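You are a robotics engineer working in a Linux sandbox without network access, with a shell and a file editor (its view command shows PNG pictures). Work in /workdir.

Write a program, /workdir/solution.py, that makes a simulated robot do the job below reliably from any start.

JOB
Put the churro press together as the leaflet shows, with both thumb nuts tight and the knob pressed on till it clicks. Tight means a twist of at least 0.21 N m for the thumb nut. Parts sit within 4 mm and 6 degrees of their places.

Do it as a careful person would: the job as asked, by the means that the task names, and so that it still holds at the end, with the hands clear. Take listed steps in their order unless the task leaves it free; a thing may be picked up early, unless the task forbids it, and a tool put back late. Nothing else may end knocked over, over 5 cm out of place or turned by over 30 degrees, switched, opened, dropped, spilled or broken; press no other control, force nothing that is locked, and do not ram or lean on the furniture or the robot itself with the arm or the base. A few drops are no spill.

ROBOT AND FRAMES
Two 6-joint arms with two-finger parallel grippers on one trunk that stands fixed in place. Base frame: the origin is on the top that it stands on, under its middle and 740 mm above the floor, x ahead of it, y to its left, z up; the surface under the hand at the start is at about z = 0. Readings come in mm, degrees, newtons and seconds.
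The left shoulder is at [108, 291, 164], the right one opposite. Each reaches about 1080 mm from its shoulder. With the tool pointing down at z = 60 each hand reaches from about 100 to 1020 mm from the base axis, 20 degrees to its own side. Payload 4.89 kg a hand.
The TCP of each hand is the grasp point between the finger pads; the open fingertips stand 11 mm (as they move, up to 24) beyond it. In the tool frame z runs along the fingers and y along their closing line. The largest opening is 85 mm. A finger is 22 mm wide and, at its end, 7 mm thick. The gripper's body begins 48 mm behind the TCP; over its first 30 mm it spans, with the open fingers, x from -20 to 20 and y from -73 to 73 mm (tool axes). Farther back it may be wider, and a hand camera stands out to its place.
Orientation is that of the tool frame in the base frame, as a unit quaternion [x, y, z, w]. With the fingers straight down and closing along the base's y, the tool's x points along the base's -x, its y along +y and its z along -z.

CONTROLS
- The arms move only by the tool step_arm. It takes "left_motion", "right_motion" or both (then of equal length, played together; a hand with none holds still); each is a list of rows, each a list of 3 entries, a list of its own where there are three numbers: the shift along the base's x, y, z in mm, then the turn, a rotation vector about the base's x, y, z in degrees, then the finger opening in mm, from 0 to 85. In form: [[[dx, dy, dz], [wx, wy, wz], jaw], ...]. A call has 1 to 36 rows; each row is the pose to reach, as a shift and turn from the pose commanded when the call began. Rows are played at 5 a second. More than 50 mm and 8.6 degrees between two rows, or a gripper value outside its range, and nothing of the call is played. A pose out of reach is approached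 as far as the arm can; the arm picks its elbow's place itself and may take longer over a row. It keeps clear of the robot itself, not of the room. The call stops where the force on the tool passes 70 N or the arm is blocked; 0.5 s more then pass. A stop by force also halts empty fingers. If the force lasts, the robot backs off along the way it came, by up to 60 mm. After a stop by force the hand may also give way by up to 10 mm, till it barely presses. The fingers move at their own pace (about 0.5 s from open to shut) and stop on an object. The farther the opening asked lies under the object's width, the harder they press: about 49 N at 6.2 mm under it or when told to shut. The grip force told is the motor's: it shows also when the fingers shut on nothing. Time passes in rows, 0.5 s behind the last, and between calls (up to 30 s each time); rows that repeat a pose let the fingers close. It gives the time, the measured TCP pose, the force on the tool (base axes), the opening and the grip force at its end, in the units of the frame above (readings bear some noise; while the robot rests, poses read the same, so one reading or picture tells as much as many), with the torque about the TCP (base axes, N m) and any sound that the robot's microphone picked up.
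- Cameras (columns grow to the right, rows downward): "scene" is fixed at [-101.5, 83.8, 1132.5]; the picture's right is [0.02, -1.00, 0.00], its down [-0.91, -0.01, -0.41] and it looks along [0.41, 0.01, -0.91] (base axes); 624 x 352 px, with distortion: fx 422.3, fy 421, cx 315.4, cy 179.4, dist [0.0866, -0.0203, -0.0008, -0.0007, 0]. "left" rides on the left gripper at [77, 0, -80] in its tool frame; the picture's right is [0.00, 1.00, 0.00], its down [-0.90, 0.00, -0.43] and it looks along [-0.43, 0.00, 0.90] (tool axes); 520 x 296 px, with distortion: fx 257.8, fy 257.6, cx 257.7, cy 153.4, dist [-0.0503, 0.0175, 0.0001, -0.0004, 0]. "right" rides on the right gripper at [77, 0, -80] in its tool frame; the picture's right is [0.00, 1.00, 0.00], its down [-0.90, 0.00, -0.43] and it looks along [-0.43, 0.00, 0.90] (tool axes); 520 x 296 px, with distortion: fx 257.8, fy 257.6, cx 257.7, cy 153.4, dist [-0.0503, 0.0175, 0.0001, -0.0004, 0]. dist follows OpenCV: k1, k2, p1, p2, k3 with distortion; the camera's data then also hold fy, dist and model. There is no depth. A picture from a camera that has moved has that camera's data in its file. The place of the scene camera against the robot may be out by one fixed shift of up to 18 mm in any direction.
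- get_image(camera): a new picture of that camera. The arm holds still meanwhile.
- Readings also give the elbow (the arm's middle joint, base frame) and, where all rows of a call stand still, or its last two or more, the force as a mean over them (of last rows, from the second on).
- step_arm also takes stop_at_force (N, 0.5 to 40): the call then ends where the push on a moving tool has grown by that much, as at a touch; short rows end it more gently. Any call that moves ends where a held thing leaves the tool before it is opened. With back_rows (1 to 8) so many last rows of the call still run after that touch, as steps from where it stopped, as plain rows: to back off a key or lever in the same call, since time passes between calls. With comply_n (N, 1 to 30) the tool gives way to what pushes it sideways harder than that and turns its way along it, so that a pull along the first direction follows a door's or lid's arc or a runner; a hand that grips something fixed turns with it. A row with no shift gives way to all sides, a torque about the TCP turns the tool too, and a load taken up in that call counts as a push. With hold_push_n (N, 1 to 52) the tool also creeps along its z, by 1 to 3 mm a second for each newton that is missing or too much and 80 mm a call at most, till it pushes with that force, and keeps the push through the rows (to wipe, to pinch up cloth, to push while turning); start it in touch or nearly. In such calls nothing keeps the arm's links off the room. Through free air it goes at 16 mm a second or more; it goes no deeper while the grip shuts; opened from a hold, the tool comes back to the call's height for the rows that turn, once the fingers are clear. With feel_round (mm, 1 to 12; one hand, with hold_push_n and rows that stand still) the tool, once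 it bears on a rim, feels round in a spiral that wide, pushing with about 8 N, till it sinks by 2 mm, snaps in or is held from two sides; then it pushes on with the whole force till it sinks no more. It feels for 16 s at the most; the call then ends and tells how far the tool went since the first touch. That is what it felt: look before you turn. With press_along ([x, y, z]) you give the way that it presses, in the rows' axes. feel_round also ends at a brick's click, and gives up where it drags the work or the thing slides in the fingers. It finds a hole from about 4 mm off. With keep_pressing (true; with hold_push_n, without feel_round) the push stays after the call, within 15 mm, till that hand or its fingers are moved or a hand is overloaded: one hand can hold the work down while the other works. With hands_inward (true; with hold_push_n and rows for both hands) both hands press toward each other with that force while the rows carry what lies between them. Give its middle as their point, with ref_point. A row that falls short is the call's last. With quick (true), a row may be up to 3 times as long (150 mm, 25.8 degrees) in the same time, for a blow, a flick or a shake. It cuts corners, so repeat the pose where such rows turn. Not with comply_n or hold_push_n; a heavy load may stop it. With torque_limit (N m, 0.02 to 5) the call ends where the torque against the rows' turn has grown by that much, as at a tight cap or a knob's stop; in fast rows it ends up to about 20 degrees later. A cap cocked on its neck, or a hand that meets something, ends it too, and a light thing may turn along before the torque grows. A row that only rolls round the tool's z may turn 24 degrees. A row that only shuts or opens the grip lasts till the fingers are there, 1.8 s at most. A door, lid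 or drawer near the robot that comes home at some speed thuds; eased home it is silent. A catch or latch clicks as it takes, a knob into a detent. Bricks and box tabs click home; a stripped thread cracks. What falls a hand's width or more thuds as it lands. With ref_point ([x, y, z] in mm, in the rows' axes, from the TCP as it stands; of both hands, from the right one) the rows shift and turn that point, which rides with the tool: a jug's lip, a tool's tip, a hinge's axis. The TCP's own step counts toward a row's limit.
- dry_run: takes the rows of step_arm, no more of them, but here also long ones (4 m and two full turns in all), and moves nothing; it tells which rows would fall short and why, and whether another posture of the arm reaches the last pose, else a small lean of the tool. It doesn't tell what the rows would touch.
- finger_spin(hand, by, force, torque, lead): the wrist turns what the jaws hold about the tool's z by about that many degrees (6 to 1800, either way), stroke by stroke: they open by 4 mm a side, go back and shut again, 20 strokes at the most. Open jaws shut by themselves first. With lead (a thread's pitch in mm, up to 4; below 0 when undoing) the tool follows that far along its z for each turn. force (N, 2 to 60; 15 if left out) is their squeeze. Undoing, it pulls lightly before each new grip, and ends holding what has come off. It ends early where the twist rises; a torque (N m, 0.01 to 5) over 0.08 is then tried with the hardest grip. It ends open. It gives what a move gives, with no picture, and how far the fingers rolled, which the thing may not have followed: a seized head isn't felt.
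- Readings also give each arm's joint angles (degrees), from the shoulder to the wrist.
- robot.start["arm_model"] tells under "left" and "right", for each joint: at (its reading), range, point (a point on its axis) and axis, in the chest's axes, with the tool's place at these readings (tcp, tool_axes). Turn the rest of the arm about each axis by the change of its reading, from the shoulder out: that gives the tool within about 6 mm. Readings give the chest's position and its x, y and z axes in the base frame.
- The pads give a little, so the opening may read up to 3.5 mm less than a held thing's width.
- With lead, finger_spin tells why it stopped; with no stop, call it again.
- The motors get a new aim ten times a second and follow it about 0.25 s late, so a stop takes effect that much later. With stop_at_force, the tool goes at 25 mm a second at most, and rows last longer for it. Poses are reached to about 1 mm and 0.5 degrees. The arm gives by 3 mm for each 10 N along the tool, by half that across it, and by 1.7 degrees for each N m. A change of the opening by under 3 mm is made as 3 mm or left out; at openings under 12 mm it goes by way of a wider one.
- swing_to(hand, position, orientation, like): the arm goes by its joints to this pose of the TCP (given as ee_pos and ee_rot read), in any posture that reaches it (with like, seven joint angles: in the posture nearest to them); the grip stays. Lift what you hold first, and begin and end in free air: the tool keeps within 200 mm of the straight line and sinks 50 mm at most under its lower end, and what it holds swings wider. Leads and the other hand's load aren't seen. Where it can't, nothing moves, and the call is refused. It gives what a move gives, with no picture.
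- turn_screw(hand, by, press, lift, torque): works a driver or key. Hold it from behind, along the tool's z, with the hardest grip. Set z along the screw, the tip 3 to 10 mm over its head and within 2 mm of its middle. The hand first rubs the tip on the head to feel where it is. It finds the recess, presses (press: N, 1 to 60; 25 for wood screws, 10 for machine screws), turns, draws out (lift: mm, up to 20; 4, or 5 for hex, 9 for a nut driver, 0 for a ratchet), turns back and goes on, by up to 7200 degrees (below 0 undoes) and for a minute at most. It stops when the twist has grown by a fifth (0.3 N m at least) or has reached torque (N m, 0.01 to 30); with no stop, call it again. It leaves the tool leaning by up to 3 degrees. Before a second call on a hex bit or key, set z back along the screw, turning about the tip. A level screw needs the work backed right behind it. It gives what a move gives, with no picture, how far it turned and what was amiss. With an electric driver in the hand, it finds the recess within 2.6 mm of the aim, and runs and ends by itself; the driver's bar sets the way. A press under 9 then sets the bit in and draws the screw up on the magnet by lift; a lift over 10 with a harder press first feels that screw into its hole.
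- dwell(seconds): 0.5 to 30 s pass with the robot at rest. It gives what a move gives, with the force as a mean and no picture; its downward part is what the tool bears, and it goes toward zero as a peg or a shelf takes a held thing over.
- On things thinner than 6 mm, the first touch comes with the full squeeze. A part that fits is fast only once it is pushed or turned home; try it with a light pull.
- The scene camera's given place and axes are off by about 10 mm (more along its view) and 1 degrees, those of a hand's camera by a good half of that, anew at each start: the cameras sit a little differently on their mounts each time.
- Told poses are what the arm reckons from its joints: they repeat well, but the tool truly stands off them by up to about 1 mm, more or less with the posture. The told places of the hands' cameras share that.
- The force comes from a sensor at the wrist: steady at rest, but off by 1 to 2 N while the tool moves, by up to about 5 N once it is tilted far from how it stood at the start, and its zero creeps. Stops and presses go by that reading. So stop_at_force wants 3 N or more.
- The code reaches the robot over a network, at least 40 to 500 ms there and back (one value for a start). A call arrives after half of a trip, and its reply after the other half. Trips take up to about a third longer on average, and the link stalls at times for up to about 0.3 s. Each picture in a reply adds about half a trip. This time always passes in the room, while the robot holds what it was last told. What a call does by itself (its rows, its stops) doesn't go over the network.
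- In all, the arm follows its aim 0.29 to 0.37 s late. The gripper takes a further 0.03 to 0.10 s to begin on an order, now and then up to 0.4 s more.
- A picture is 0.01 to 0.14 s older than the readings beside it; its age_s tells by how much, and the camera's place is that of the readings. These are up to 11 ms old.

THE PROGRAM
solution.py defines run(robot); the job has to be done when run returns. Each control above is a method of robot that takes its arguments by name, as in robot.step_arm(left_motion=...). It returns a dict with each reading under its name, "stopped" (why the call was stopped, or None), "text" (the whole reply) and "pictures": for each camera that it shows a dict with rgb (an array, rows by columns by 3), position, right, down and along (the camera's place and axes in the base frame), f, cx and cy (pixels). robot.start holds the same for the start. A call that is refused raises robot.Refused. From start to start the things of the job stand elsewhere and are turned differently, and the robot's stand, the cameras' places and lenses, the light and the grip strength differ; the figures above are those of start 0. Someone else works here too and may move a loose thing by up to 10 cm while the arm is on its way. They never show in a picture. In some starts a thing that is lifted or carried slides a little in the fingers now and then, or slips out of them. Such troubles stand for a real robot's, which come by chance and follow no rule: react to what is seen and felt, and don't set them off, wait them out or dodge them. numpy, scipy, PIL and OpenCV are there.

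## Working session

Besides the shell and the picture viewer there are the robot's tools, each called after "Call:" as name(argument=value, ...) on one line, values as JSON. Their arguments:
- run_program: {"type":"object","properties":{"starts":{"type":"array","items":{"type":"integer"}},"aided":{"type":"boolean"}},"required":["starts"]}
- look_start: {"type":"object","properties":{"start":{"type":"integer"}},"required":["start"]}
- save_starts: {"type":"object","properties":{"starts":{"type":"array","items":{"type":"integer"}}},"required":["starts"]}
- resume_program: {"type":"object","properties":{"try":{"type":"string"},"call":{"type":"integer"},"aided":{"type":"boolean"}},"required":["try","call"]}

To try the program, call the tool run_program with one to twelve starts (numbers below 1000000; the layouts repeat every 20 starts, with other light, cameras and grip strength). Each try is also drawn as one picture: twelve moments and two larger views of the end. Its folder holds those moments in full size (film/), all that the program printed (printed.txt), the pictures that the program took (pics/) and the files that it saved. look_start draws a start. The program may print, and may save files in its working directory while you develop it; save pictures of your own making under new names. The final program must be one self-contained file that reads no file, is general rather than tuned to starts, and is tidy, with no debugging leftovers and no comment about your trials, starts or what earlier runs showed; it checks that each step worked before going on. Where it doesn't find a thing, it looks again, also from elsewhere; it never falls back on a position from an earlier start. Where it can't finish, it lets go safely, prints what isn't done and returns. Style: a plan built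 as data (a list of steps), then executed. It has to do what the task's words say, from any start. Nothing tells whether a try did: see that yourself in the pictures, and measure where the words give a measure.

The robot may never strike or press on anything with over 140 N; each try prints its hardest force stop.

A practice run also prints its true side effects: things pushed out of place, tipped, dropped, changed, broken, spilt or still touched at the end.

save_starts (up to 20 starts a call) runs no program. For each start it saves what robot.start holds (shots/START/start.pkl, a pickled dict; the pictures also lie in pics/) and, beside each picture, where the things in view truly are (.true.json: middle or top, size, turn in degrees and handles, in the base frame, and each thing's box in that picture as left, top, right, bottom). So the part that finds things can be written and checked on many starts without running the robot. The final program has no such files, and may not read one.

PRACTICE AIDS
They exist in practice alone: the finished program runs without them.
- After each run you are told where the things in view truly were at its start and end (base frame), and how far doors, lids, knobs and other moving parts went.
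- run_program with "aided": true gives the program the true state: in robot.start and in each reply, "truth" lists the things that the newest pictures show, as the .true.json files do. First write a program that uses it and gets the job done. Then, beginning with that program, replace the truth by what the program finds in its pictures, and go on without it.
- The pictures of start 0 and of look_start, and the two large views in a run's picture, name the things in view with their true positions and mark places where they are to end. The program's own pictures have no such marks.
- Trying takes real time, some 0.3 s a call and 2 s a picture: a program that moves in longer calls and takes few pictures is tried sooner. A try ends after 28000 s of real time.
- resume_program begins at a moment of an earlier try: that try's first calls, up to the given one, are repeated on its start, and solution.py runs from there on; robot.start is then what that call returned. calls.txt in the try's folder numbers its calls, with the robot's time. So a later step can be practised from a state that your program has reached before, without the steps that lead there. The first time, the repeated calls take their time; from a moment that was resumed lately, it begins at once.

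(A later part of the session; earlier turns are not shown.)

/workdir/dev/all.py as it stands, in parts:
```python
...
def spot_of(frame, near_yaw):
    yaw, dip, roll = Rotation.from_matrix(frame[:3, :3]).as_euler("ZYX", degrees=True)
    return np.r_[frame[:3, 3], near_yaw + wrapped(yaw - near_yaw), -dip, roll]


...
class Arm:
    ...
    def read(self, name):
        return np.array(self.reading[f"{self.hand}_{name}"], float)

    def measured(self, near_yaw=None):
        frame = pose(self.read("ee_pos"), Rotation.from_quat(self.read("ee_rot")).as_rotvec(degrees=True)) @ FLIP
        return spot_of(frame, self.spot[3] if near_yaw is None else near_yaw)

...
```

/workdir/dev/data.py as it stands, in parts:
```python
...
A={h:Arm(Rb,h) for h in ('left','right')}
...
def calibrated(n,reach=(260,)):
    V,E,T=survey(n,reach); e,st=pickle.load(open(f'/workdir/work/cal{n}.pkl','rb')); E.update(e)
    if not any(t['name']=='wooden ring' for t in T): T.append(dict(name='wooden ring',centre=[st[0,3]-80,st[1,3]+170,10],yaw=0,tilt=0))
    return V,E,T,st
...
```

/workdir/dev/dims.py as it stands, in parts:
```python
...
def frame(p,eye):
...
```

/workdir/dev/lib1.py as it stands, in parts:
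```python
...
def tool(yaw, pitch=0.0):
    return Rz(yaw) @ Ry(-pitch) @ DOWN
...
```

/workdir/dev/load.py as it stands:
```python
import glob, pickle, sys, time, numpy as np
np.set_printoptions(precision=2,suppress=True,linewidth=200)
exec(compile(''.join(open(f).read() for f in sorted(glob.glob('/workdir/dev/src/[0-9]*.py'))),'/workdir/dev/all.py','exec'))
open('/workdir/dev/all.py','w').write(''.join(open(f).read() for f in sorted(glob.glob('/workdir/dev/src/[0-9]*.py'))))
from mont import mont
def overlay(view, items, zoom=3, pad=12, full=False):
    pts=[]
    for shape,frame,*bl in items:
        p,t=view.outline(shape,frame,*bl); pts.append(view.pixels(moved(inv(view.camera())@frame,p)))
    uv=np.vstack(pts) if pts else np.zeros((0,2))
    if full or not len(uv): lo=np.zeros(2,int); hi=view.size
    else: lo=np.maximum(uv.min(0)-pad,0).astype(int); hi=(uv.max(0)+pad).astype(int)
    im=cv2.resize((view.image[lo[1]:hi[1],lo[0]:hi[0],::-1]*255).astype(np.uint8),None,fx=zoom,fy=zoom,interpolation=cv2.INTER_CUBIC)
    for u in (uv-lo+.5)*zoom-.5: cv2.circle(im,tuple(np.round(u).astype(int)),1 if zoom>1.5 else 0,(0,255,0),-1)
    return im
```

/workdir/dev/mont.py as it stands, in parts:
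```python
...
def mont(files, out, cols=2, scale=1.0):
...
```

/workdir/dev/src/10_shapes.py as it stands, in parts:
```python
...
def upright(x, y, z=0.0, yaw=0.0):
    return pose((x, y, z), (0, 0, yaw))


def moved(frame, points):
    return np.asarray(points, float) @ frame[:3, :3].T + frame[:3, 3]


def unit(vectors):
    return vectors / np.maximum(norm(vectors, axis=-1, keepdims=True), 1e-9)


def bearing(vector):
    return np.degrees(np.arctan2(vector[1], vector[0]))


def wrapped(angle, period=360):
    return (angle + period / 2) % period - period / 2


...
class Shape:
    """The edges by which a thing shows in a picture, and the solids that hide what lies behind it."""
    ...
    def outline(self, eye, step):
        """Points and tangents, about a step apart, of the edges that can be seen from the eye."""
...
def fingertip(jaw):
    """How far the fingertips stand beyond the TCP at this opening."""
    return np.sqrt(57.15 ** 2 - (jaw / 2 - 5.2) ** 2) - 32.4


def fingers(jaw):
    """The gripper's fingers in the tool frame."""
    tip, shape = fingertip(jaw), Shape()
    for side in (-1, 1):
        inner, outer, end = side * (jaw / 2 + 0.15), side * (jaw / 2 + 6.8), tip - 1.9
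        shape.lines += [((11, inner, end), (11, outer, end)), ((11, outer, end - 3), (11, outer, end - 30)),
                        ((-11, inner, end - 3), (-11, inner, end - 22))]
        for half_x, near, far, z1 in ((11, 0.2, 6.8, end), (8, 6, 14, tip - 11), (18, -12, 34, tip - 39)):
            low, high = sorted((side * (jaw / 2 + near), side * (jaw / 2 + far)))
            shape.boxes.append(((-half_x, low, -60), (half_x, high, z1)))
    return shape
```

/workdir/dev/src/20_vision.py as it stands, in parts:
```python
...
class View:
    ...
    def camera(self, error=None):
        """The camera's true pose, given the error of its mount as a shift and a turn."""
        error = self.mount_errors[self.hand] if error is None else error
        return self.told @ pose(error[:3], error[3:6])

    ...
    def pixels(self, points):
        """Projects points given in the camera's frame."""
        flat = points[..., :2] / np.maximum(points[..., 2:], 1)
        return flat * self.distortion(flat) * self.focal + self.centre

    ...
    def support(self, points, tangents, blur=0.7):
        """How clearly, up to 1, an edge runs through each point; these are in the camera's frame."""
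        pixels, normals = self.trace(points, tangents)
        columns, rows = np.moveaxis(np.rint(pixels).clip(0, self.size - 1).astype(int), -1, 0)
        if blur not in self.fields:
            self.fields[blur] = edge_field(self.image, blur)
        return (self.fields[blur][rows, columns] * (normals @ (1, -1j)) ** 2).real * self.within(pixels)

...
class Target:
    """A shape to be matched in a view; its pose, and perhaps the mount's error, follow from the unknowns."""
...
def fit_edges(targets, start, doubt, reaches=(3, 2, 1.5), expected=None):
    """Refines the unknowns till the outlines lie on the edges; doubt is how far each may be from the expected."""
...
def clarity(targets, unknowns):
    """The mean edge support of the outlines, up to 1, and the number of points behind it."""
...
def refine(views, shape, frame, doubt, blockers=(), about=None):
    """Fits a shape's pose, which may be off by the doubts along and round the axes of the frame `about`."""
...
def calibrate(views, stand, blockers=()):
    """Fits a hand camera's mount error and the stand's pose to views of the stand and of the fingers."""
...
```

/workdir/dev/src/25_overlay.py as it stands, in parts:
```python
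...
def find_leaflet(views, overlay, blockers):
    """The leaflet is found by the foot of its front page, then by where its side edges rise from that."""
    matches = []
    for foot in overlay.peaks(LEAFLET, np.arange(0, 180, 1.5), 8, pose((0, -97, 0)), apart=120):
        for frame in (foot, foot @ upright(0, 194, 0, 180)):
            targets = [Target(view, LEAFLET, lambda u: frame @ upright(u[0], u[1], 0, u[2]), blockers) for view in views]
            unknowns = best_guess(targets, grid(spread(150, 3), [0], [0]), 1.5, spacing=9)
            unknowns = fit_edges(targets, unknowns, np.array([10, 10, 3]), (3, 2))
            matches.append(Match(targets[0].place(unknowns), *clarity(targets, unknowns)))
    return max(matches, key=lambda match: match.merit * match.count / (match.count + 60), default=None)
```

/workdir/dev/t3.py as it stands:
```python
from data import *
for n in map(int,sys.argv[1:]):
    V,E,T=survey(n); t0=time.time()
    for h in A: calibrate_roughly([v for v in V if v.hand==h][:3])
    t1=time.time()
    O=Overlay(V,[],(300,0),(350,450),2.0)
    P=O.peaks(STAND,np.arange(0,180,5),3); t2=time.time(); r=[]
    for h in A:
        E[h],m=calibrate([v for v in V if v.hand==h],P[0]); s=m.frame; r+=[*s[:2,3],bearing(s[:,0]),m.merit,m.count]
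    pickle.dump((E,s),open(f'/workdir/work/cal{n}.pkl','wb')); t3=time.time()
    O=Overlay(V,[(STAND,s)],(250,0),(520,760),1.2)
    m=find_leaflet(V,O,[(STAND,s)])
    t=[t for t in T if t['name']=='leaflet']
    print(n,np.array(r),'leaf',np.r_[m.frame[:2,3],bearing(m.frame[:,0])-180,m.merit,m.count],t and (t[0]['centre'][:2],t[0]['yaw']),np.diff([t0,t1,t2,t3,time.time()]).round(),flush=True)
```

```bash
cd /workdir/dev; cat > t7.py <<'EOF'
from data import *
ims=[]
for n,h in ((6,'right'),(12,'right'),(11,'left')):
    V,E,T,st=calibrated(n); V=[v for v in V if v.hand==h]
    e,m=calibrate(V,st); E[h]=e; print(e,m.frame[:3,3])
    vs=sorted(V,key=lambda v:-len(v.outline(STAND,m.frame)[0]))[:3]
    ims+=[overlay(v,[(STAND,m.frame),(v.hand_shape,v.tool)],zoom=1,full=True) for v in vs]
mont(ims,'/workdir/work/m.png',3,1.0)
EOF
python t7.py
```

```text
[ 1.77  2.01 10.26  0.16  0.42 -0.8 ] [302.93  92.66  -0.85]
[-6.63  3.7   1.66  0.54  1.56 -0.33] [354.19  50.93  -0.28]
[ 3.14  0.84 -0.76  0.18 -0.09 -0.02] [258.19 152.44   0.05]
```

View /workdir/work/m.png

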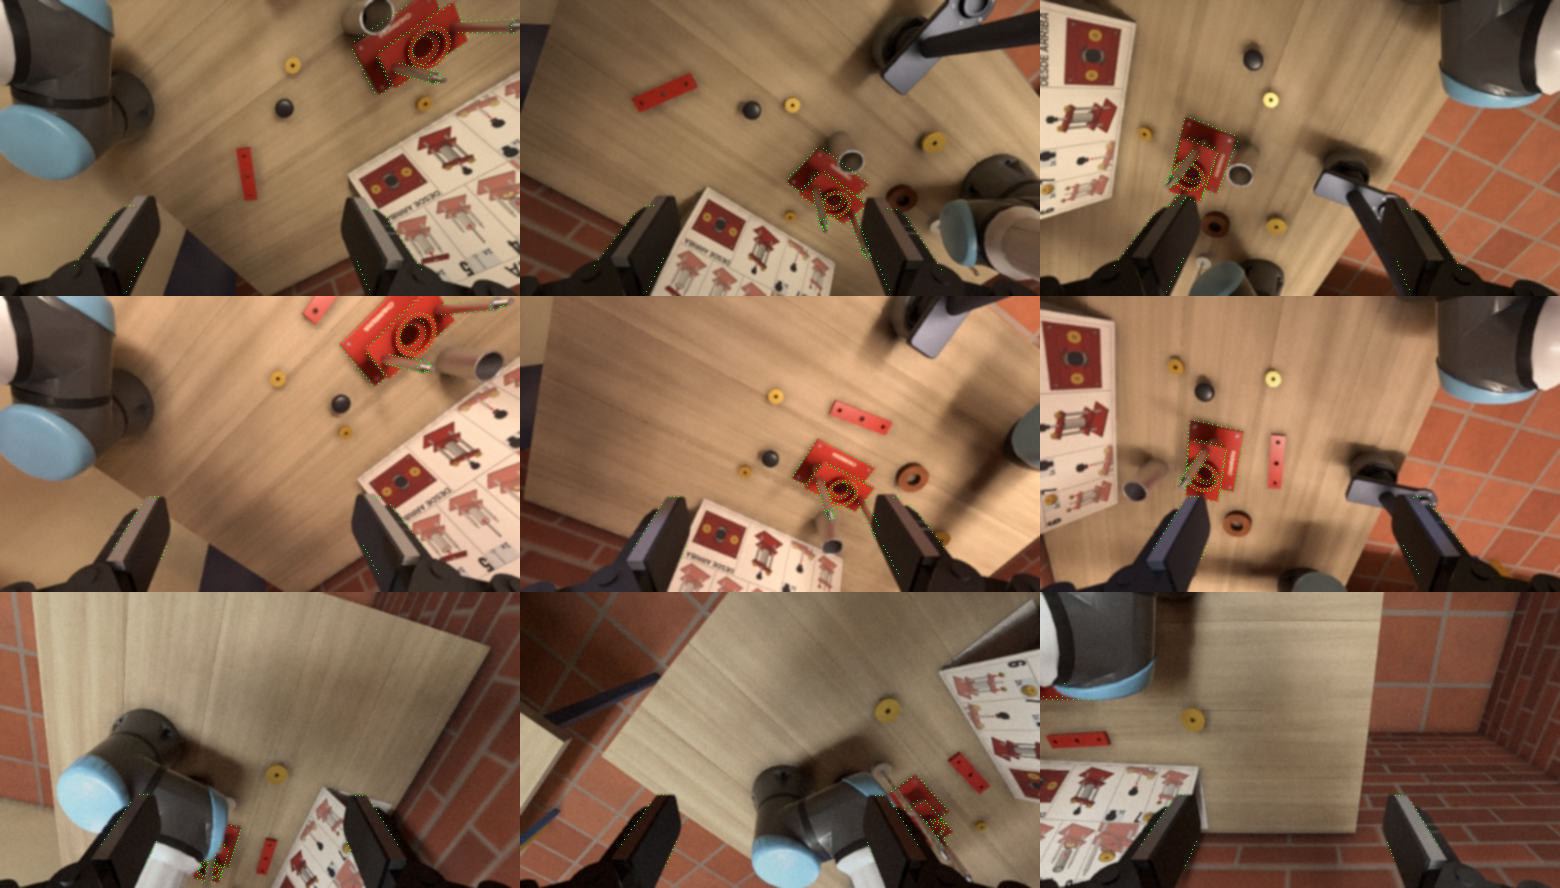

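```bash
cd /workdir/dev; cat > t8.py <<'EOF'
from data import *
for n,h,st in ((6,'right',upright(310,100,0,90)),(12,'right',upright(360,50,0,90)),(15,'right',upright(360,0,0,90)),(7,'right',upright(310,100,0,90))):
    V,E,T,_=calibrated(n,(260,460)); V=[v for v in V if v.hand==h]
    S=[s for s in pickle.load(open(glob.glob(f'/workdir/runs/*_start{100+n}')[0]+'/shots.pkl','rb')) if s['cam']==h]
    e,m=calibrate(V,st); E[h]=e; print(n,e,m.frame[:3,3],m.merit,[S[0][k] for k in ('f','fy','cx','cy','dist')])
    for v,s in zip(V,S):
        r=refine([v],STAND,m.frame,(9,9,9,0,0,3))
        A[h].reading=s['reading']; d=spot_of(v.tool@FLIP,0)-A[h].measured(0); d[3]=wrapped(d[3])
        print('  ',s['tag'],s.get('age_s'),d,r.frame[:3,3],round(bearing(r.frame[:,0]),2),round(r.merit,2),r.count)
EOF
python t8.py
```

```text
6 [ 2.9   5.71  3.18  0.4   0.13 -0.2 ] [309.18  97.22  -2.55] 0.5256156304440339 [257.8, 257.6, 257.7, 153.4, array([-0.05,  0.02,  0.  , -0.  ,  0.  ])]
   (460, -150) 0.032 [ 0.36  0.39  0.3   0.   -0.    0.01] [309.21  97.18  -5.02] 90.16 0.69 164
   (460, -75) 0.055 [ 0.21  0.46  0.31  0.12 -0.07  0.04] [310.2   98.02  -4.74] 90.22 0.73 170
   (460, 0) 0.035 [0.37 0.46 0.36 0.01 0.04 0.  ] [310.11  98.77  -5.68] 90.59 0.63 248
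   (460, 75) 0.036 [ 0.29  0.43  0.51 -0.06  0.    0.02] [309.32  98.31  -4.62] 90.31 0.58 253
   (460, 150) 0.046 [ 0.08  0.56  0.35 -0.02 -0.03 -0.01] [308.39  97.65  -3.17] 90.39 0.7 267
   (260, 150) 0.035 [ 0.22  0.34  0.51 -0.06  0.17  0.08] [309.65 101.14  -3.02] 91.04 0.83 20
   (260, 75) 0.029 [ 0.21  0.29  0.57 -0.01  0.1  -0.04] [308.5   97.84  -5.71] 89.36 0.65 172
   (260, 0) 0.033 [ 0.31  0.31 -0.02  0.07  0.06  0.04] [309.28  98.18  -6.96] 90.16 0.6 202
   (260, -75) 0.023 [ 0.21  0.31  0.18  0.   -0.01  0.  ] [310.02  98.03  -5.29] 90.62 0.65 218
   (260, -150) 0.023 [ 0.23  0.03  0.07  0.03 -0.05 -0.07] [309.18  97.22  -2.55] 90.39 0.0 0
12 [-4.8   4.21  0.34  0.6   1.09  0.58] [359.43  50.16  -1.6 ] 0.5690885310472745 [257.8, 257.6, 257.7, 153.4, array([-0.05,  0.02,  0.  , -0.  ,  0.  ])]
   (460, -150) 0.024 [ 0.31  0.17 -0.19  0.1   0.05 -0.03] [359.63  49.85  -0.33] 90.14 0.67 208
   (460, -75) 0.02 [ 0.65  0.19 -0.3   0.02 -0.1  -0.11] [360.17  50.33  -3.41] 89.99 0.74 140
   (460, 0) 0.017 [ 0.42  0.27 -0.13 -0.04 -0.09  0.08] [359.78  51.07  -3.18] 90.33 0.66 249
   (460, 75) 0.047 [ 0.49  0.5   0.03 -0.06  0.05  0.09] [359.92  50.81  -2.9 ] 90.15 0.61 250
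   (460, 150) 0.044 [ 0.4   0.42  0.03  0.08  0.09 -0.06] [359.26  50.72  -1.66] 90.56 0.72 265
   (260, 150) 0.038 [ 0.26  0.28 -0.24 -0.    0.16  0.02] [358.55  51.76  -5.65] 89.49 0.67 87
   (260, 75) 0.035 [ 0.43  0.6  -0.27  0.04  0.02  0.02] [359.25  50.35  -3.34] 89.71 0.65 175
   (260, 0) 0.032 [-0.03  0.35 -0.43  0.09 -0.02  0.01] [358.61  49.94  -2.77] 89.97 0.65 201
   (260, -75) 0.028 [ 0.32  0.32 -0.58  0.07 -0.08 -0.07] [358.54  49.49  -0.09] 89.9 0.68 212
   (260, -150) 0.035 [ 0.18  0.21 -0.02 -0.05  0.04 -0.13] [359.43  50.16  -1.6 ] 90.28 0.0 0
15 [ 8.27  1.27  4.8  -0.11  0.03  0.35] [360.69  -4.62  -0.56] 0.6077211944237743 [257.8, 257.6, 257.7, 153.4, array([-0.05,  0.02,  0.  , -0.  ,  0.  ])]
   (460, -150) 0.045 [-0.17 -0.48  0.18  0.1   0.02  0.09] [361.59  -4.85  -1.34] 89.61 0.8 39
   (460, -75) 0.035 [ 0.3  -0.7  -0.04 -0.06  0.13 -0.06] [360.69  -4.62  -0.56] 89.83 0.0 0
   (460, 0) 0.042 [ 0.48 -0.29 -0.05 -0.1   0.02 -0.03] [360.69  -4.62  -0.56] 89.83 0.0 0
   (460, 75) 0.029 [ 0.25 -0.23  0.07 -0.02  0.01 -0.02] [360.03   1.34  -5.64] 90.4 0.69 124
   (460, 150) 0.029 [ 0.33 -0.09 -0.06 -0.01 -0.02 -0.01] [360.43  -3.99  -2.05] 90.37 0.8 51
   (260, 150) 0.03 [ 0.52 -0.48  0.02  0.06  0.05  0.14] [360.18   1.44  -6.54] 90.14 0.57 153
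   (260, 75) 0.05 [ 0.17 -0.07 -0.39  0.16  0.01 -0.02] [360.99  -3.04  -1.62] 89.64 0.62 134
   (260, 0) 0.04 [-0.   -0.27 -0.02  0.1   0.14 -0.04] [360.69  -4.62  -0.56] 89.83 0.0 0
   (260, -75) 0.02 [-0.04 -0.22  0.02  0.07  0.18  0.09] [360.69  -4.62  -0.56] 89.83 0.0 0
   (260, -150) 0.034 [ 0.06 -0.22  0.15  0.03  0.07  0.14] [360.28  -3.63  -0.77] 89.7 0.72 71
7 [ 0.31  6.09 -0.04 -0.21 -0.23 -0.02] [310.04 100.51   1.09] 0.7376539547162266 [257.8, 257.6, 257.7, 153.4, array([-0.05,  0.02,  0.  , -0.  ,  0.  ])]
   (460, -150) 0.023 [-0.04  0.2   0.1   0.14  0.09  0.01] [310.27 100.44   2.7 ] 89.85 0.75 155
   (460, -75) 0.024 [-0.03  0.1   0.23 -0.14  0.06 -0.01] [309.97 100.33   2.12] 89.88 0.79 187
   (460, 0) 0.021 [-0.11  0.15  0.16 -0.06 -0.02  0.07] [309.89  99.96   2.31] 90.02 0.71 261
   (460, 75) 0.049 [ 0.01  0.59  0.08 -0.16 -0.   -0.05] [310.18 100.3    2.27] 90.0 0.69 254
   (460, 150) 0.05 [-0.11  0.49  0.02  0.   -0.05 -0.01] [310.16 100.45   1.82] 90.13 0.8 267
   (260, 150) 0.03 [-0.02  0.27 -0.07 -0.05  0.19  0.09] [310.85 100.7    1.16] 91.68 0.91 16
   (260, 75) 0.051 [-0.33  0.1  -0.09 -0.01  0.12 -0.03] [309.31  98.12   4.11] 89.92 0.68 179
   (260, 0) 0.032 [-0.45  0.24 -0.01  0.09  0.07 -0.05] [308.96  98.88   3.47] 89.85 0.71 211
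   (260, -75) 0.04 [ 0.03  0.28  0.04  0.11 -0.04  0.09] [309.85 100.25   2.21] 89.87 0.77 213
   (260, -150) 0.031 [-0.06 -0.07  0.03  0.05  0.01  0.11] [310.04 100.51   1.09] 89.99 0.0 0
```

```bash
cd /workdir/dev; cat > t8.py <<'EOF'
from data import *
TR={0:(260,50),1:(360,150),2:(360,0),3:(360,-150),4:(360,50),5:(360,100),6:(310,100),7:(310,100),8:(260,50),9:(310,100),10:(360,-50),11:(260,150),12:(360,50),13:(260,100),14:(360,100),15:(360,0),16:(140,50),17:(310,0),18:(310,50),19:(260,0)}
class T2(Target):
    def to_camera(self,u):
        v=self.view
        if not hasattr(v,'f0'): v.f0,v.c0,v.r0=v.focal.copy(),v.centre.copy(),np.array(v.radial)
        v.focal=v.f0*(1+np.array([u[10],u[10]+u[14]])/100); v.centre=v.c0+u[11:13]; v.radial=v.r0+(u[13]/100,0)
        return Target.to_camera(self,u)
for n in map(int,sys.argv[1:]):
  for h in A:
    V,E,T,_=calibrated(n,(260,460)); V=[v for v in V if v.hand==h]; st=upright(*TR[n],0,90)
    e,m=calibrate(V,st); E[h]=e
    F=[T2(v,v.hand_shape,lambda u,v=v:v.tool,mount_error=lambda u:u[:6]) for v in V]
    S=[T2(v,STAND,lambda u:upright(*u[6:10]),[],lambda u:u[:6]) for v in V]
    u=np.r_[e,m.frame[:3,3],bearing(m.frame[:,0]),0,0,0,0,0]; doubt=np.array([15,15,20,1.5,1.5,1.5,50,50,.3,20,2,5,5,2,.5])
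    # misfit evaluates pixels() before to_camera(): wrap
    for reaches in ((4,3,2),(2,1.5,1.5)):
        ex=u*np.r_[np.zeros(6),1,1,0,1,np.zeros(5)]; u=fit_edges(F+S,u,doubt,reaches,ex)
    print(n,h[0],V[0].f0[0],'before',m.frame[:3,3]-st[:3,3],round(m.merit,2),'after',u[6:9]-st[:3,3],round(clarity(S,u)[0],2),round(clarity(F,u)[0],2),u[:6],u[10:],flush=True)
EOF
export OMP_NUM_THREADS=1; (python t8.py 0 2 3 6 7 > /tmp/a.txt 2>&1 &  python t8.py 9 12 15 16 18 > /tmp/b.txt 2>&1; wait); cat /tmp/a.txt /tmp/b.txt | tr -s ' '
```

```text
0 l 257.8 before [ 0.04 -0.03 0.76] 0.7 after [ 0.22 -0.17 0.13] 0.7 0.8 [ 0.88 -1.71 -3.5 0.2 -0.71 0.49] [ 0.15 0.05 -0.32 0.1 -0.05]
0 r 257.8 before [-0.9 0.45 0.56] 0.69 after [-0.88 0.32 0.02] 0.69 0.77 [-2.71 -2.68 -8.03 -0.1 0.34 -0.11] [ 0.28 -0.17 -0.23 0.11 -0.13]
2 l 257.8 before [-0.74 1.31 0.22] 0.68 after [-0.84 1.41 0.13] 0.68 0.75 [-6.23 -3.05 12.26 0.47 -0.34 0.45] [ 0.18 -0.15 -1.02 0.07 -0.06]
2 r 257.8 before [-0.25 2.61 2.51] 0.7 after [-0.94 1.47 -0.01] 0.7 0.7 [ 8.2 -9.81 11.86 -0.56 0.56 -0.22] [ 1.16 0.68 -1.76 0.85 0.14]
3 l 257.8 before [ 0.55 -0.13 0.2 ] 0.65 after [ 0.36 -0.28 0.05] 0.65 0.78 [-4.92 -6.89 4.24 0.36 -0.18 -0.05] [ 0.04 -0.31 -1.05 0.17 -0.18]
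3 r 257.8 before [ 0.66 -0.95 0.52] 0.7 after [ 0.73 -0.94 0.04] 0.7 0.81 [ 1.47 -1.83 9.05 -0.76 -0.14 0.63] [ 0.39 -0.12 -0.72 -0.43 -0.02]
6 l 257.8 before [0.33 0.26 0.16] 0.7 after [0.53 0.04 0.09] 0.69 0.78 [ 3.95 3.81 13.4 0.35 0.3 0.25] [-0.2 -0.64 -1.35 0.18 -0.03]
6 r 257.8 before [-0.82 -2.78 -2.55] 0.53 after [-0.76 -1.75 -0.01] 0.65 0.54 [ 2.91 4.9 5.26 0.34 0.14 -0.22] [-1.75 0.06 -1.19 0.08 -0.18]
7 l 257.8 before [0.28 0.72 0.29] 0.69 after [0.55 0.61 0.07] 0.68 0.79 [ 0.58 -1.45 -0.03 0.48 -0.57 -0.02] [-0.06 -0.33 -0.91 0.11 0.06]
7 r 257.8 before [0.04 0.51 1.09] 0.74 after [0.07 0.36 0.04] 0.73 0.82 [ 0.34 6.24 -0.34 -0.47 -0.31 -0.01] [ 0.41 -0.39 1.53 -0.27 -0.17]
9 l 257.8 before [-1.8 -0.23 0.44] 0.64 after [-1.69 -0.26 0.05] 0.64 0.8 [-3.62 3.75 1.31 0.12 -0.49 -0.21] [ 0.22 -0.46 -0.59 -0.01 -0.02]
9 r 257.8 before [-1.54 0.56 -0.13] 0.69 after [-1.63 0.57 0.03] 0.69 0.76 [ 1.59 -5.14 1.21 -0.56 0.27 0.15] [ 0.12 0.08 -1.56 0.08 -0.07]
12 l 257.8 before [-0.67 1.09 0.36] 0.67 after [-0.49 1.11 0.03] 0.67 0.82 [-0.92 -0.04 2.88 0.29 0.21 -0.04] [ 0.05 0.27 -1.22 0.4 -0.01]
12 r 257.8 before [-0.57 0.16 -1.6 ] 0.57 after [-0.49 0.84 0.02] 0.67 0.59 [-4.79 3.67 1.06 0.97 0.92 0.55] [-0.79 -0.87 -2.68 0.17 -0.24]
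15 l 257.8 before [-0.18 -0.17 0.13] 0.61 after [-0.2 -0.21 0.05] 0.61 0.79 [-6.43 -2.62 -4.62 0.54 -0.1 0.34] [ 0.17 -0.18 -0.84 0.02 -0.05]
15 r 257.8 before [ 0.69 -4.62 -0.56] 0.61 after [ 1.59 -0.94 0.03] 0.64 0.61 [8.52 0.9 5.74 0.44 0.04 0.45] [-1.27 0.5 -3.15 0.43 -0.05]
16 l 257.8 before [-0.1 1.54 0.37] 0.72 after [0.23 1.73 0.11] 0.72 0.82 [ 5.18 5.1 11.1 0.22 0.28 -0.17] [ 0.18 -0.46 -0.87 0. -0.14]
16 r 257.8 before [0.43 0.01 0.15] 0.7 after [0.49 0.04 0.08] 0.7 0.83 [-1.63 1.31 6.12 -0.24 -0.2 0.02] [ 0.16 -0.52 -1.21 0.07 -0.05]
18 l 257.8 before [-0.59 0.01 1.12] 0.69 after [-0.4 0.02 0.11] 0.69 0.82 [-0.97 2.77 22.53 0.11 -0.38 -0.35] [ 0.19 -0.31 -0.16 0.2 0.02]
18 r 257.8 before [-0.41 -0.21 1.16] 0.71 after [-0.26 -0.55 0.13] 0.71 0.88 [-0.87 -6.44 5.59 0.29 0.14 0.42] [ 0.29 -0.16 0.04 0.22 -0.03]
```

```bash
cd /workdir/dev; cat > t7.py <<'EOF'
from data import *
TR={6:(310,100),12:(360,50),15:(360,0),7:(310,100),2:(360,0)}
ims=[]
for n,h in ((6,'right'),(12,'right'),(15,'right'),(7,'right')):
    V,E,T,_=calibrated(n,(260,460)); V=[v for v in V if v.hand==h]; st=upright(*TR[n],0,90)
    e,m=calibrate(V,st); E[h]=e
    S=[Target(v,STAND,lambda u:st,[],lambda u:u) for v in V]
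    u=fit_edges(S,e,np.array([50,50,50,5,5,5]),(4,3,2,1.5,1.5)); print(n,e,m.merit,u,clarity(S,u),[v.jaw for v in V])
    for k in (e,u):
        E[h]=k; ims.append(overlay(V[2],[(V[2].hand_shape,V[2].tool)],zoom=2.5,pad=25))
mont(ims,'/workdir/work/m.png',2,0.85)
EOF
python t7.py
```

```text
6 [ 2.9   5.71  3.18  0.4   0.13 -0.2 ] 0.5256156304440339 [ 2.69  3.38 -6.78 -0.21  0.14 -0.09] (np.float64(0.6442504999698041), 1712) [85.2, 85.2, 85.2, 85.2, 85.2, 85.2, 85.2, 85.2, 85.2, 85.2]
12 [-4.8   4.21  0.34  0.6   1.09  0.58] 0.5690885310472745 [-3.47  2.75 -2.04  0.31  0.9   0.7 ] (np.float64(0.667234058127122), 1788) [85.2, 85.2, 85.2, 85.2, 85.2, 85.2, 85.2, 85.2, 85.2, 85.2]
15 [ 8.27  1.27  4.8  -0.11  0.03  0.35] 0.6077211944237743 [ 8.92  2.33  0.12 -0.18 -0.01  0.32] (np.float64(0.6537940522567566), 560) [85.1, 85.1, 85.1, 85.1, 85.1, 85.1, 85.1, 85.1, 85.1, 85.1]
7 [ 0.31  6.09 -0.04 -0.21 -0.23 -0.02] 0.7376539547162266 [ 0.64  5.07  2.22 -0.24 -0.26 -0.03] (np.float64(0.7311818046527568), 1743) [85.2, 85.2, 85.2, 85.2, 85.2, 85.2, 85.2, 85.2, 85.2, 85.2]
```

View /workdir/work/m.png

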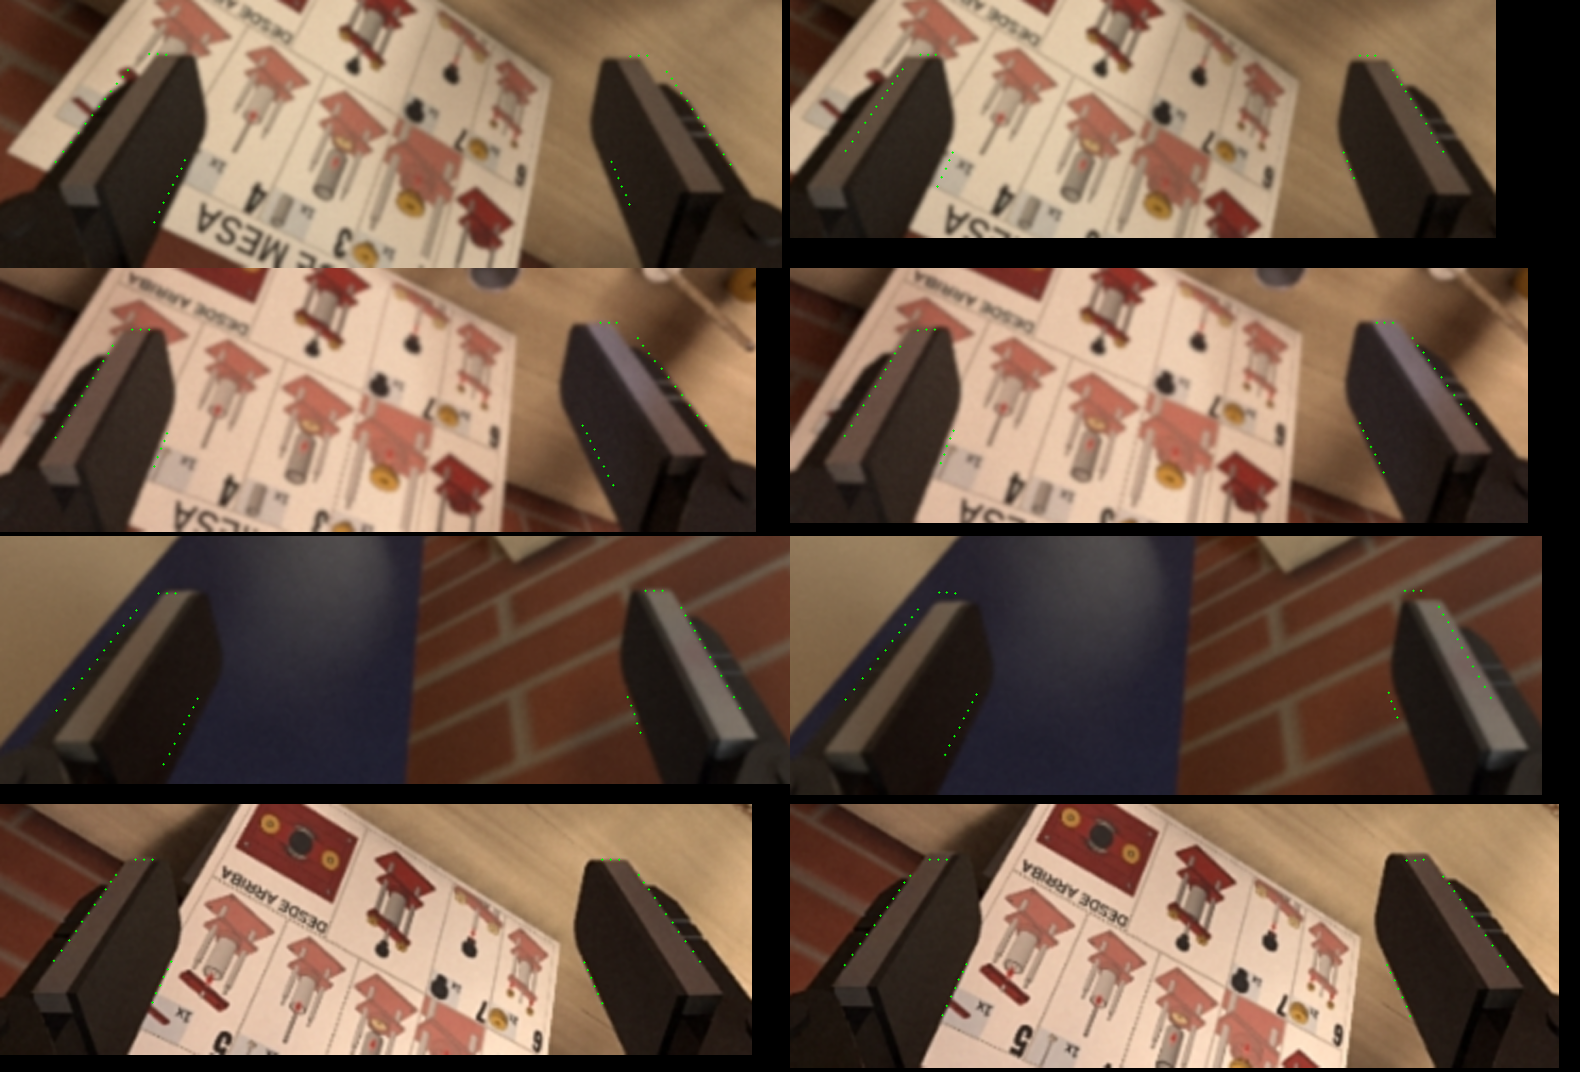

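```bash
cd /workdir/dev; cat > t7.py <<'EOF'
from data import *
ims=[]
for n,h,k in ((7,'right',2),(18,'right',7),(16,'left',4)):
    V,E,T,st=calibrated(n,(260,460)); V=[v for v in V if v.hand==h]
    e,m=calibrate(V,st); E[h]=e; v=V[k]; jaw=v.jaw; tip=fingertip(jaw); sh=Shape()
    for side in (-1,1):
        inner, outer, end = side * (jaw / 2 + 0.15), side * (jaw / 2 + 6.8), tip - 1.9
        sh.lines += [((11, inner, end), (11, outer, end)), ((11, outer, end - 3), (11, outer, end - 33)),((11, inner, end - 3), (11, inner, end - 33)),
                        ((-11, inner, end - 3), (-11, inner, end - 33)),((11,inner,end),(-11,inner,end)),((11, inner, end-35.6), (11, outer, end-35.6))]
    v.hand_shape=sh
    ims.append(overlay(v,[(sh,v.tool)],zoom=5,pad=15))
mont(ims,'/workdir/work/m.png',1,0.9)
EOF
python t7.py
```

```text
(no output)
```

View /workdir/work/m.png

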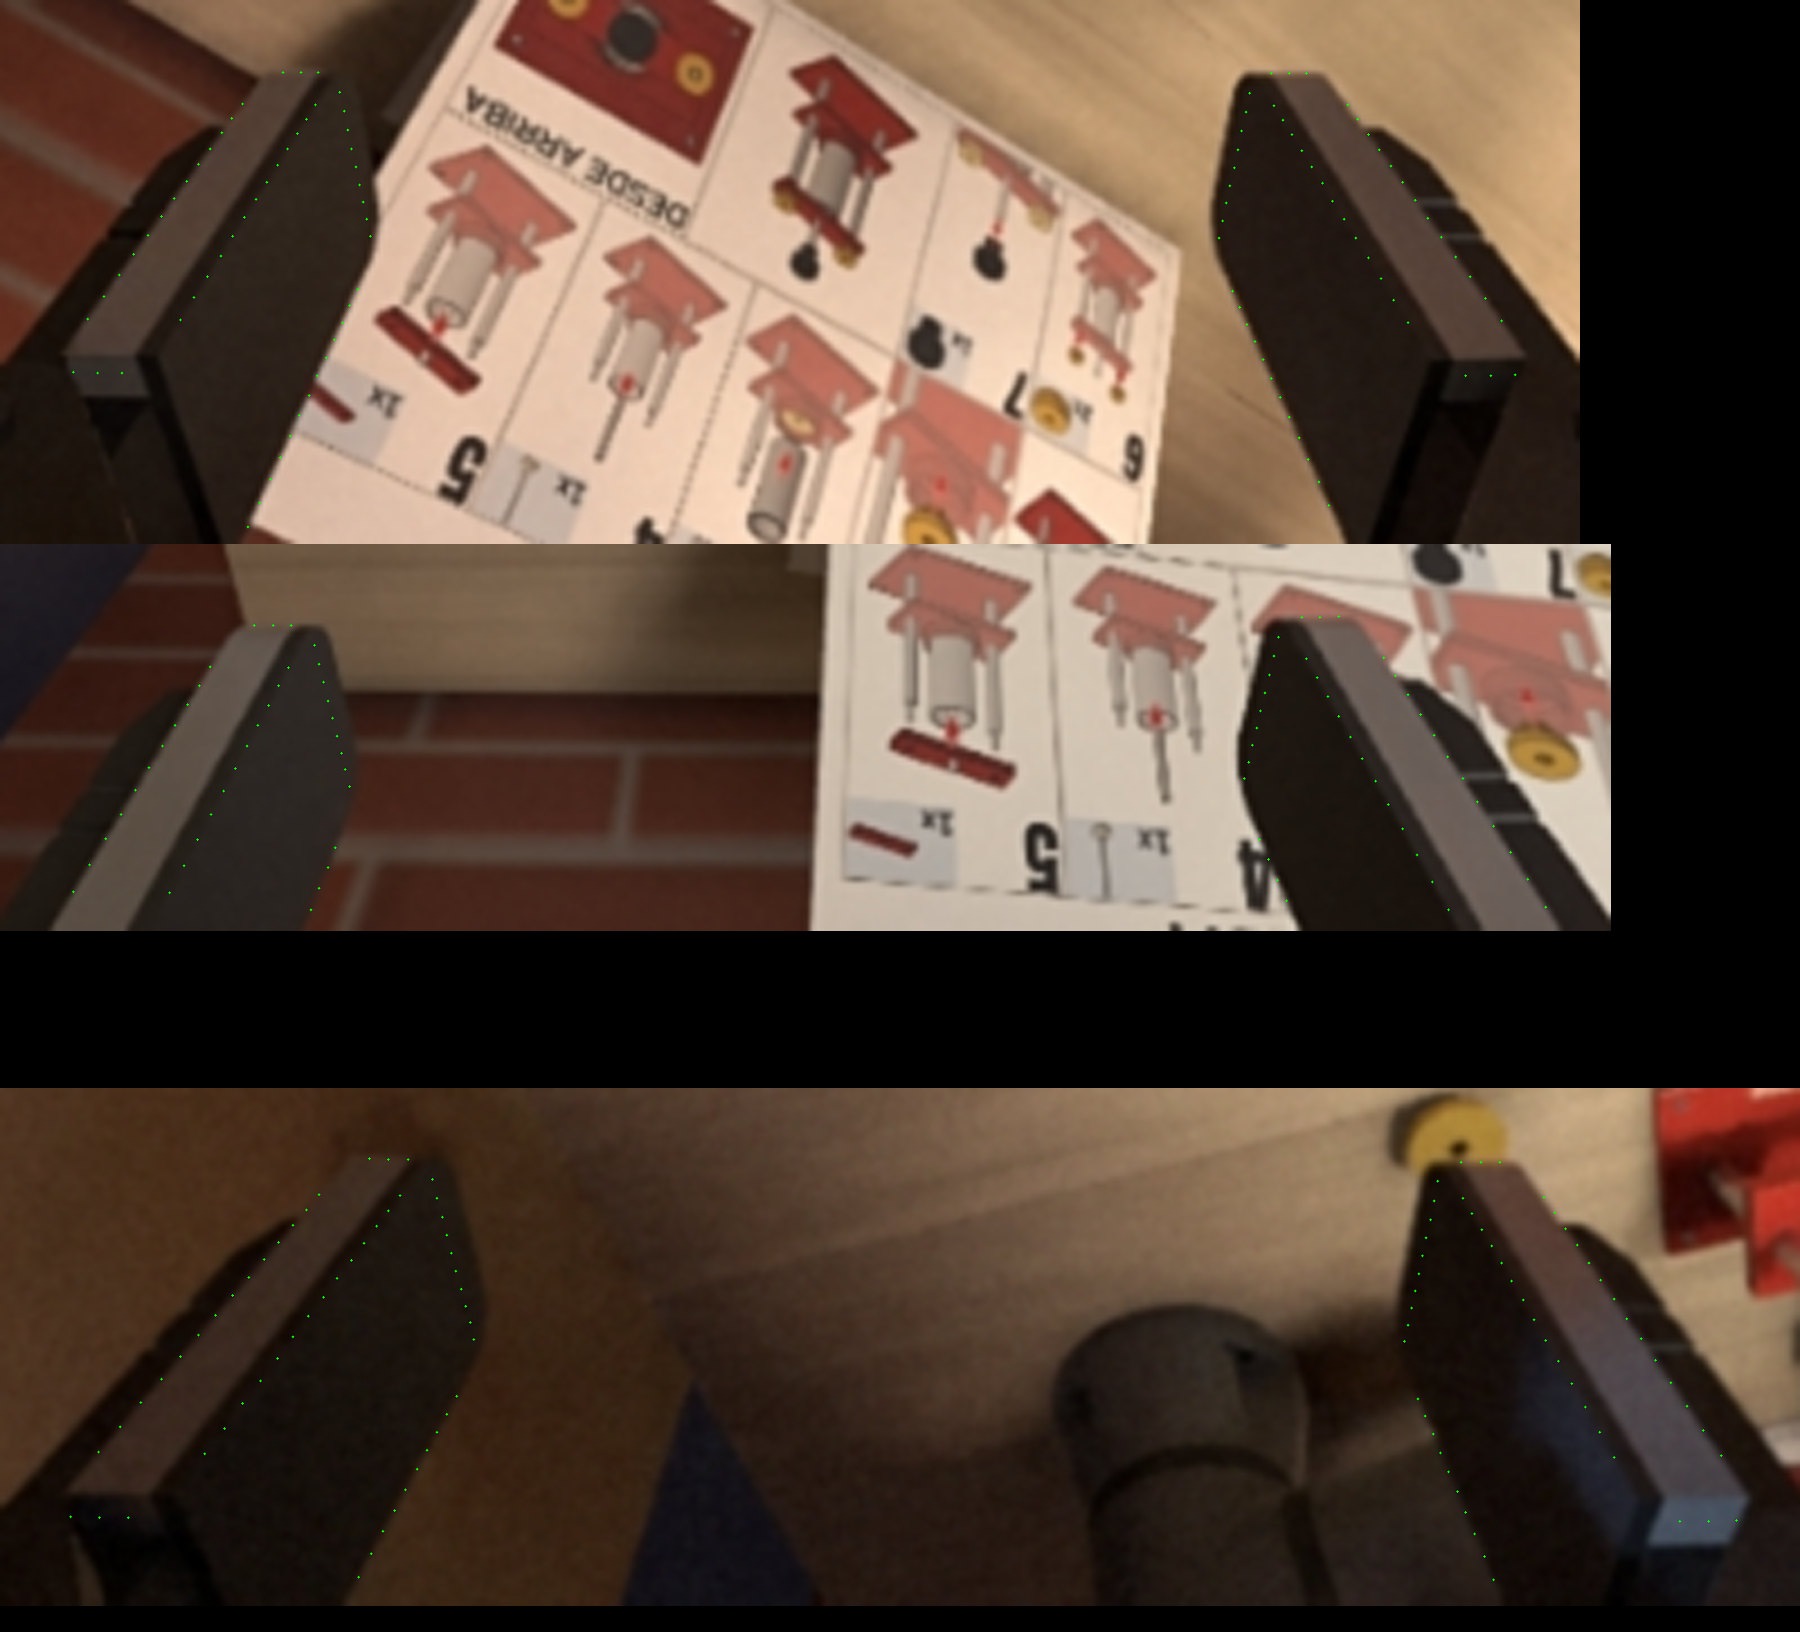

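```bash
cd /workdir/dev; cat > t7.py <<'EOF'
from data import *
VS=[]
for n in (0,3,4,7,8,13,16,18,19):
    V,E,T,st=calibrated(n,(260,460))
    for h in A:
        E[h],m=calibrate([v for v in V if v.hand==h],st)
    VS+=V[::3]
def score(fn,side):
    out=[]
    for v in VS:
        a,b=map(np.array,fn(side,v.jaw,fingertip(v.jaw))); p=a+np.outer(np.linspace(.1,.9,9),b-a); t=np.tile(unit(b-a),(9,1))
        f=inv(v.camera())@v.tool; out.append(v.support(moved(f,p),t@f[:3,:3].T).mean())
    return np.mean(out)
for name,rng,mk in (
 ('tipinner',np.arange(-3,2.1,.5),lambda d:lambda s,j,t:((8,s*(j/2+.15),t+d),(-8,s*(j/2+.15),t+d))),
 ('seam',np.arange(.6,3.1,.2),lambda d:lambda s,j,t:((11,s*(j/2+d),t-5),(11,s*(j/2+d),t-33))),
 ('outer',np.arange(5.8,7.9,.2),lambda d:lambda s,j,t:((11,s*(j/2+d),t-5),(11,s*(j/2+d),t-33))),
 ('far',np.arange(-.8,1.3,.2),lambda d:lambda s,j,t:((-11,s*(j/2+d),t-7),(-11,s*(j/2+d),t-35))),
 ('low',np.arange(-38,-34,.4),lambda d:lambda s,j,t:((11,s*(j/2+2.2),t+d),(11,s*(j/2+6.4),t+d))),
 ('end',np.arange(-3.5,0,.3),lambda d:lambda s,j,t:((11,s*(j/2+1),t+d),(11,s*(j/2+6.4),t+d)))):
    print(name,rng)
    for s in (-1,1): print('    ',np.array([score(mk(d),s) for d in rng]))
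EOF
python t7.py
```

```text
tipinner [-3.  -2.5 -2.  -1.5 -1.  -0.5  0.   0.5  1.   1.5  2. ]
     [0.04 0.09 0.17 0.34 0.53 0.68 0.79 0.84 0.86 0.85 0.81]
     [0.03 0.08 0.15 0.29 0.46 0.61 0.74 0.8  0.83 0.83 0.78]
seam [0.6 0.8 1.  1.2 1.4 1.6 1.8 2.  2.2 2.4 2.6 2.8 3. ]
     [0.62 0.67 0.74 0.81 0.85 0.87 0.87 0.84 0.78 0.65 0.5  0.27 0.13]
     [0.68 0.71 0.76 0.81 0.86 0.87 0.87 0.84 0.78 0.66 0.49 0.28 0.13]
outer [5.8 6.  6.2 6.4 6.6 6.8 7.  7.2 7.4 7.6 7.8]
     [0.46 0.63 0.72 0.79 0.81 0.81 0.79 0.76 0.67 0.56 0.4 ]
     [0.49 0.63 0.74 0.79 0.81 0.8  0.78 0.74 0.67 0.56 0.41]
far [-0.8 -0.6 -0.4 -0.2 -0.   0.2  0.4  0.6  0.8  1.   1.2]
     [0.27 0.32 0.38 0.4  0.42 0.42 0.42 0.41 0.39 0.35 0.3 ]
     [0.21 0.3  0.38 0.42 0.45 0.46 0.46 0.45 0.42 0.36 0.29]
low [-38.  -37.6 -37.2 -36.8 -36.4 -36.  -35.6 -35.2 -34.8 -34.4]
     [-0.01 -0.01  0.    0.19  0.39  0.45  0.39  0.19  0.01 -0.03]
     [-0.02 -0.03  0.01  0.24  0.44  0.52  0.42  0.17  0.02 -0.03]
end [-3.5 -3.2 -2.9 -2.6 -2.3 -2.  -1.7 -1.4 -1.1 -0.8 -0.5 -0.2]
     [0.31 0.43 0.53 0.57 0.64 0.67 0.69 0.69 0.66 0.61 0.48 0.37]
     [0.29 0.4  0.52 0.6  0.65 0.69 0.7  0.7  0.67 0.58 0.51 0.37]
```

```bash
cd /workdir/dev; python - <<'EOF'
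s=open('src/10_shapes.py').read()
a=s.index('def fingers(jaw)')
s=s[:a]+'''def fingers(jaw):
    """The gripper's fingers in the tool frame."""
    edges = (((11, 1, -1.6), (11, 6.7, -1.6)), ((11, 1.7, -36), (11, 6.7, -36)), ((9, 0.15, 1), (-9, 0.15, 1)),
             ((11, 6.7, -5), (11, 6.7, -33)), ((11, 1.65, -5), (11, 1.65, -33)), ((-11, 0.15, -5), (-11, 0.15, -33)))
    blocks = (((-11, 0.2, -36), (11, 6.7, -1.6)), ((-8, 0.2, -80), (8, 14, -11)), ((-18, -12, -80), (18, 34, -41)))
    shape = Shape()
    for side in (-1, 1):
        shape.lines += list((np.array(edges) + (0, jaw / 2, fingertip(jaw))) * (1, side, 1))
        shape.boxes += list(np.sort((np.array(blocks) + (0, jaw / 2, fingertip(jaw))) * (1, side, 1), axis=1))
    return shape
'''
open('src/10_shapes.py','w').write(s)
s=open('src/25_overlay.py').read()
s=s.replace("key=lambda match: match.merit * match.count / (match.count + 60)","key=lambda match: match.merit ** 2 * match.count")
open('src/25_overlay.py','w').write(s)
EOF
export OMP_NUM_THREADS=1; (python t3.py 0 1 2 3 4 5 6 7 8 9 > /tmp/a.txt 2>&1 &  python t3.py 10 11 12 13 14 15 16 17 18 19 > /tmp/b.txt 2>&1; wait); cat /tmp/a.txt /tmp/b.txt | tr -s ' ' | cut -d'(' -f1,2 | cut -c1-150
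```

```text
0 [260.44 49.82 90.03 0.69 706. 259.34 50.66 89.97 0.67 683. ] leaf [548.17 26.93 -91.97 0.86 350. ] ([546.0, 27.0], -92.0) [2. 2. 3. 4.]
1 [ 360.64 149.62 89.96 0.56 1233. 361.69 151.29 89.83 0.7 452. ] leaf [663.29 140. -85.81 0.88 225. ] ([659.0, 141.0], -86.0) [2. 2. 3. 5.]
2 [359.54 1.39 90.07 0.64 684. 359.67 0.88 89.92 0.66 677. ] leaf [631.27 90.21 -85.92 0.82 284. ] ([630.0, 90.0], -86.0) [2. 2. 2. 5.]
3 [ 360.02 -150.55 90.2 0.63 562. 361.03 -151.14 89.79 0.67 1063. ] leaf [ 670.77 -123.36 -88.74 0.87 256. ] ([668.0, -124.0], -89.0) [2. 2. 3. 5.]
4 [361.51 50.68 90.11 0.69 715. 359.52 49.94 90.1 0.7 698. ] leaf [667.14 0.81 -91.7 0.86 293. ] ([664.0, 0.0], -92.0) [2. 2. 3. 4.]
5 [360.04 101.4 90.14 0.67 883. 358.76 100.89 90.07 0.67 606. ] leaf [644.91 101.84 -94.75 0.92 256. ] ([643.0, 100.0], -95.0) [2. 2. 2. 5.]
6 [310.72 100.65 90.04 0.7 542. 307.21 99.26 90.56 0.64 610. ] leaf [591.04 101.52 -90.4 0.74 277. ] ([590.0, 87.0], -90.0) [2. 2. 2. 4.]
7 [310.68 100.59 90.02 0.67 584. 310.43 100.62 89.96 0.72 617. ] leaf [612.84 196.14 -87.25 0.84 314. ] ([610.0, 195.0], -87.0) [2. 2. 2. 4.]
8 [261.2 50.56 90.25 0.65 914. 260.46 51.47 89.94 0.69 653. ] leaf [553.06 123.5 -90.06 0.78 354. ] ([550.0, 123.0], -90.0) [2. 2. 3. 4.]
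9 [308.25 99.45 90.04 0.65 950. 308.56 100.05 89.96 0.65 619. ] leaf [589.32 42.67 -87.45 0.82 326. ] ([589.0, 44.0], -87.0) [2. 2. 3. 4.]
10 [361.7 -48.76 90.31 0.66 712. 358.87 -50.72 90.2 0.63 611. ] leaf [671.75 34.68 -91.01 0.75 257. ] ([668.0, 43.0], -91.0) [2. 2. 2. 5.]
11 [260.18 152.11 89.89 0.4 202. 260.07 150.07 89.98 0.62 433. ] leaf [568.56 186.74 -92.63 0.83 244. ] ([567.0, 191.0], -93.0) [2. 2. 2. 5.]
12 [359.51 51.15 90.1 0.65 746. 359.45 50.21 89.87 0.66 661. ] leaf [671.54 18.12 -92. 0.89 278. ] ([670.0, 17.0], -92.0) [2. 2. 2. 5.]
13 [259.86 100.34 89.98 0.67 704. 259.01 99.86 90.01 0.64 666. ] leaf [555.71 172.37 -90.16 0.82 307. ] ([555.0, 177.0], -90.0) [2. 2. 2. 5.]
14 [360.6 100. 90. 0.6 954. 359.33 100.29 90.02 0.65 554. ] leaf [665.51 169.81 -86.01 0.88 222. ] ([663.0, 170.0], -86.0) [2. 2. 2. 5.]
15 [359.98 -0.23 89.97 0.6 754. 359.79 -1.87 89.94 0.61 361. ] leaf [630.54 -52.09 -88.18 0.75 261. ] ([628.0, -47.0], -88.0) [2. 2. 2. 5.]
16 [140.32 50.77 90.1 0.72 595. 140.38 49.87 90.03 0.67 752. ] leaf [ 666.73 -341.25 -89.93 0.81 161. ] [] [2. 2. 2. 5.]
17 [310.5 0.13 90.2 0.63 858. 309.26 -0.52 90.23 0.67 552. ] leaf [586.02 -54. -90.77 0.82 350. ] ([584.0, -54.0], -91.0) [2. 2. 3. 4.]
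18 [309.66 49.47 89.98 0.67 733. 309.49 50.1 89.98 0.7 623. ] leaf [581.38 -60.78 -97.77 0.85 344. ] ([580.0, -60.0], -98.0) [2. 2. 2. 4.]
19 [260.41 -1.23 89.98 0.7 776. 259.38 -0.28 90.36 0.64 776. ] leaf [550.8 -40.22 -89.78 0.85 391. ] ([549.0, -40.0], -90.0) [2. 2. 2. 4.]
```

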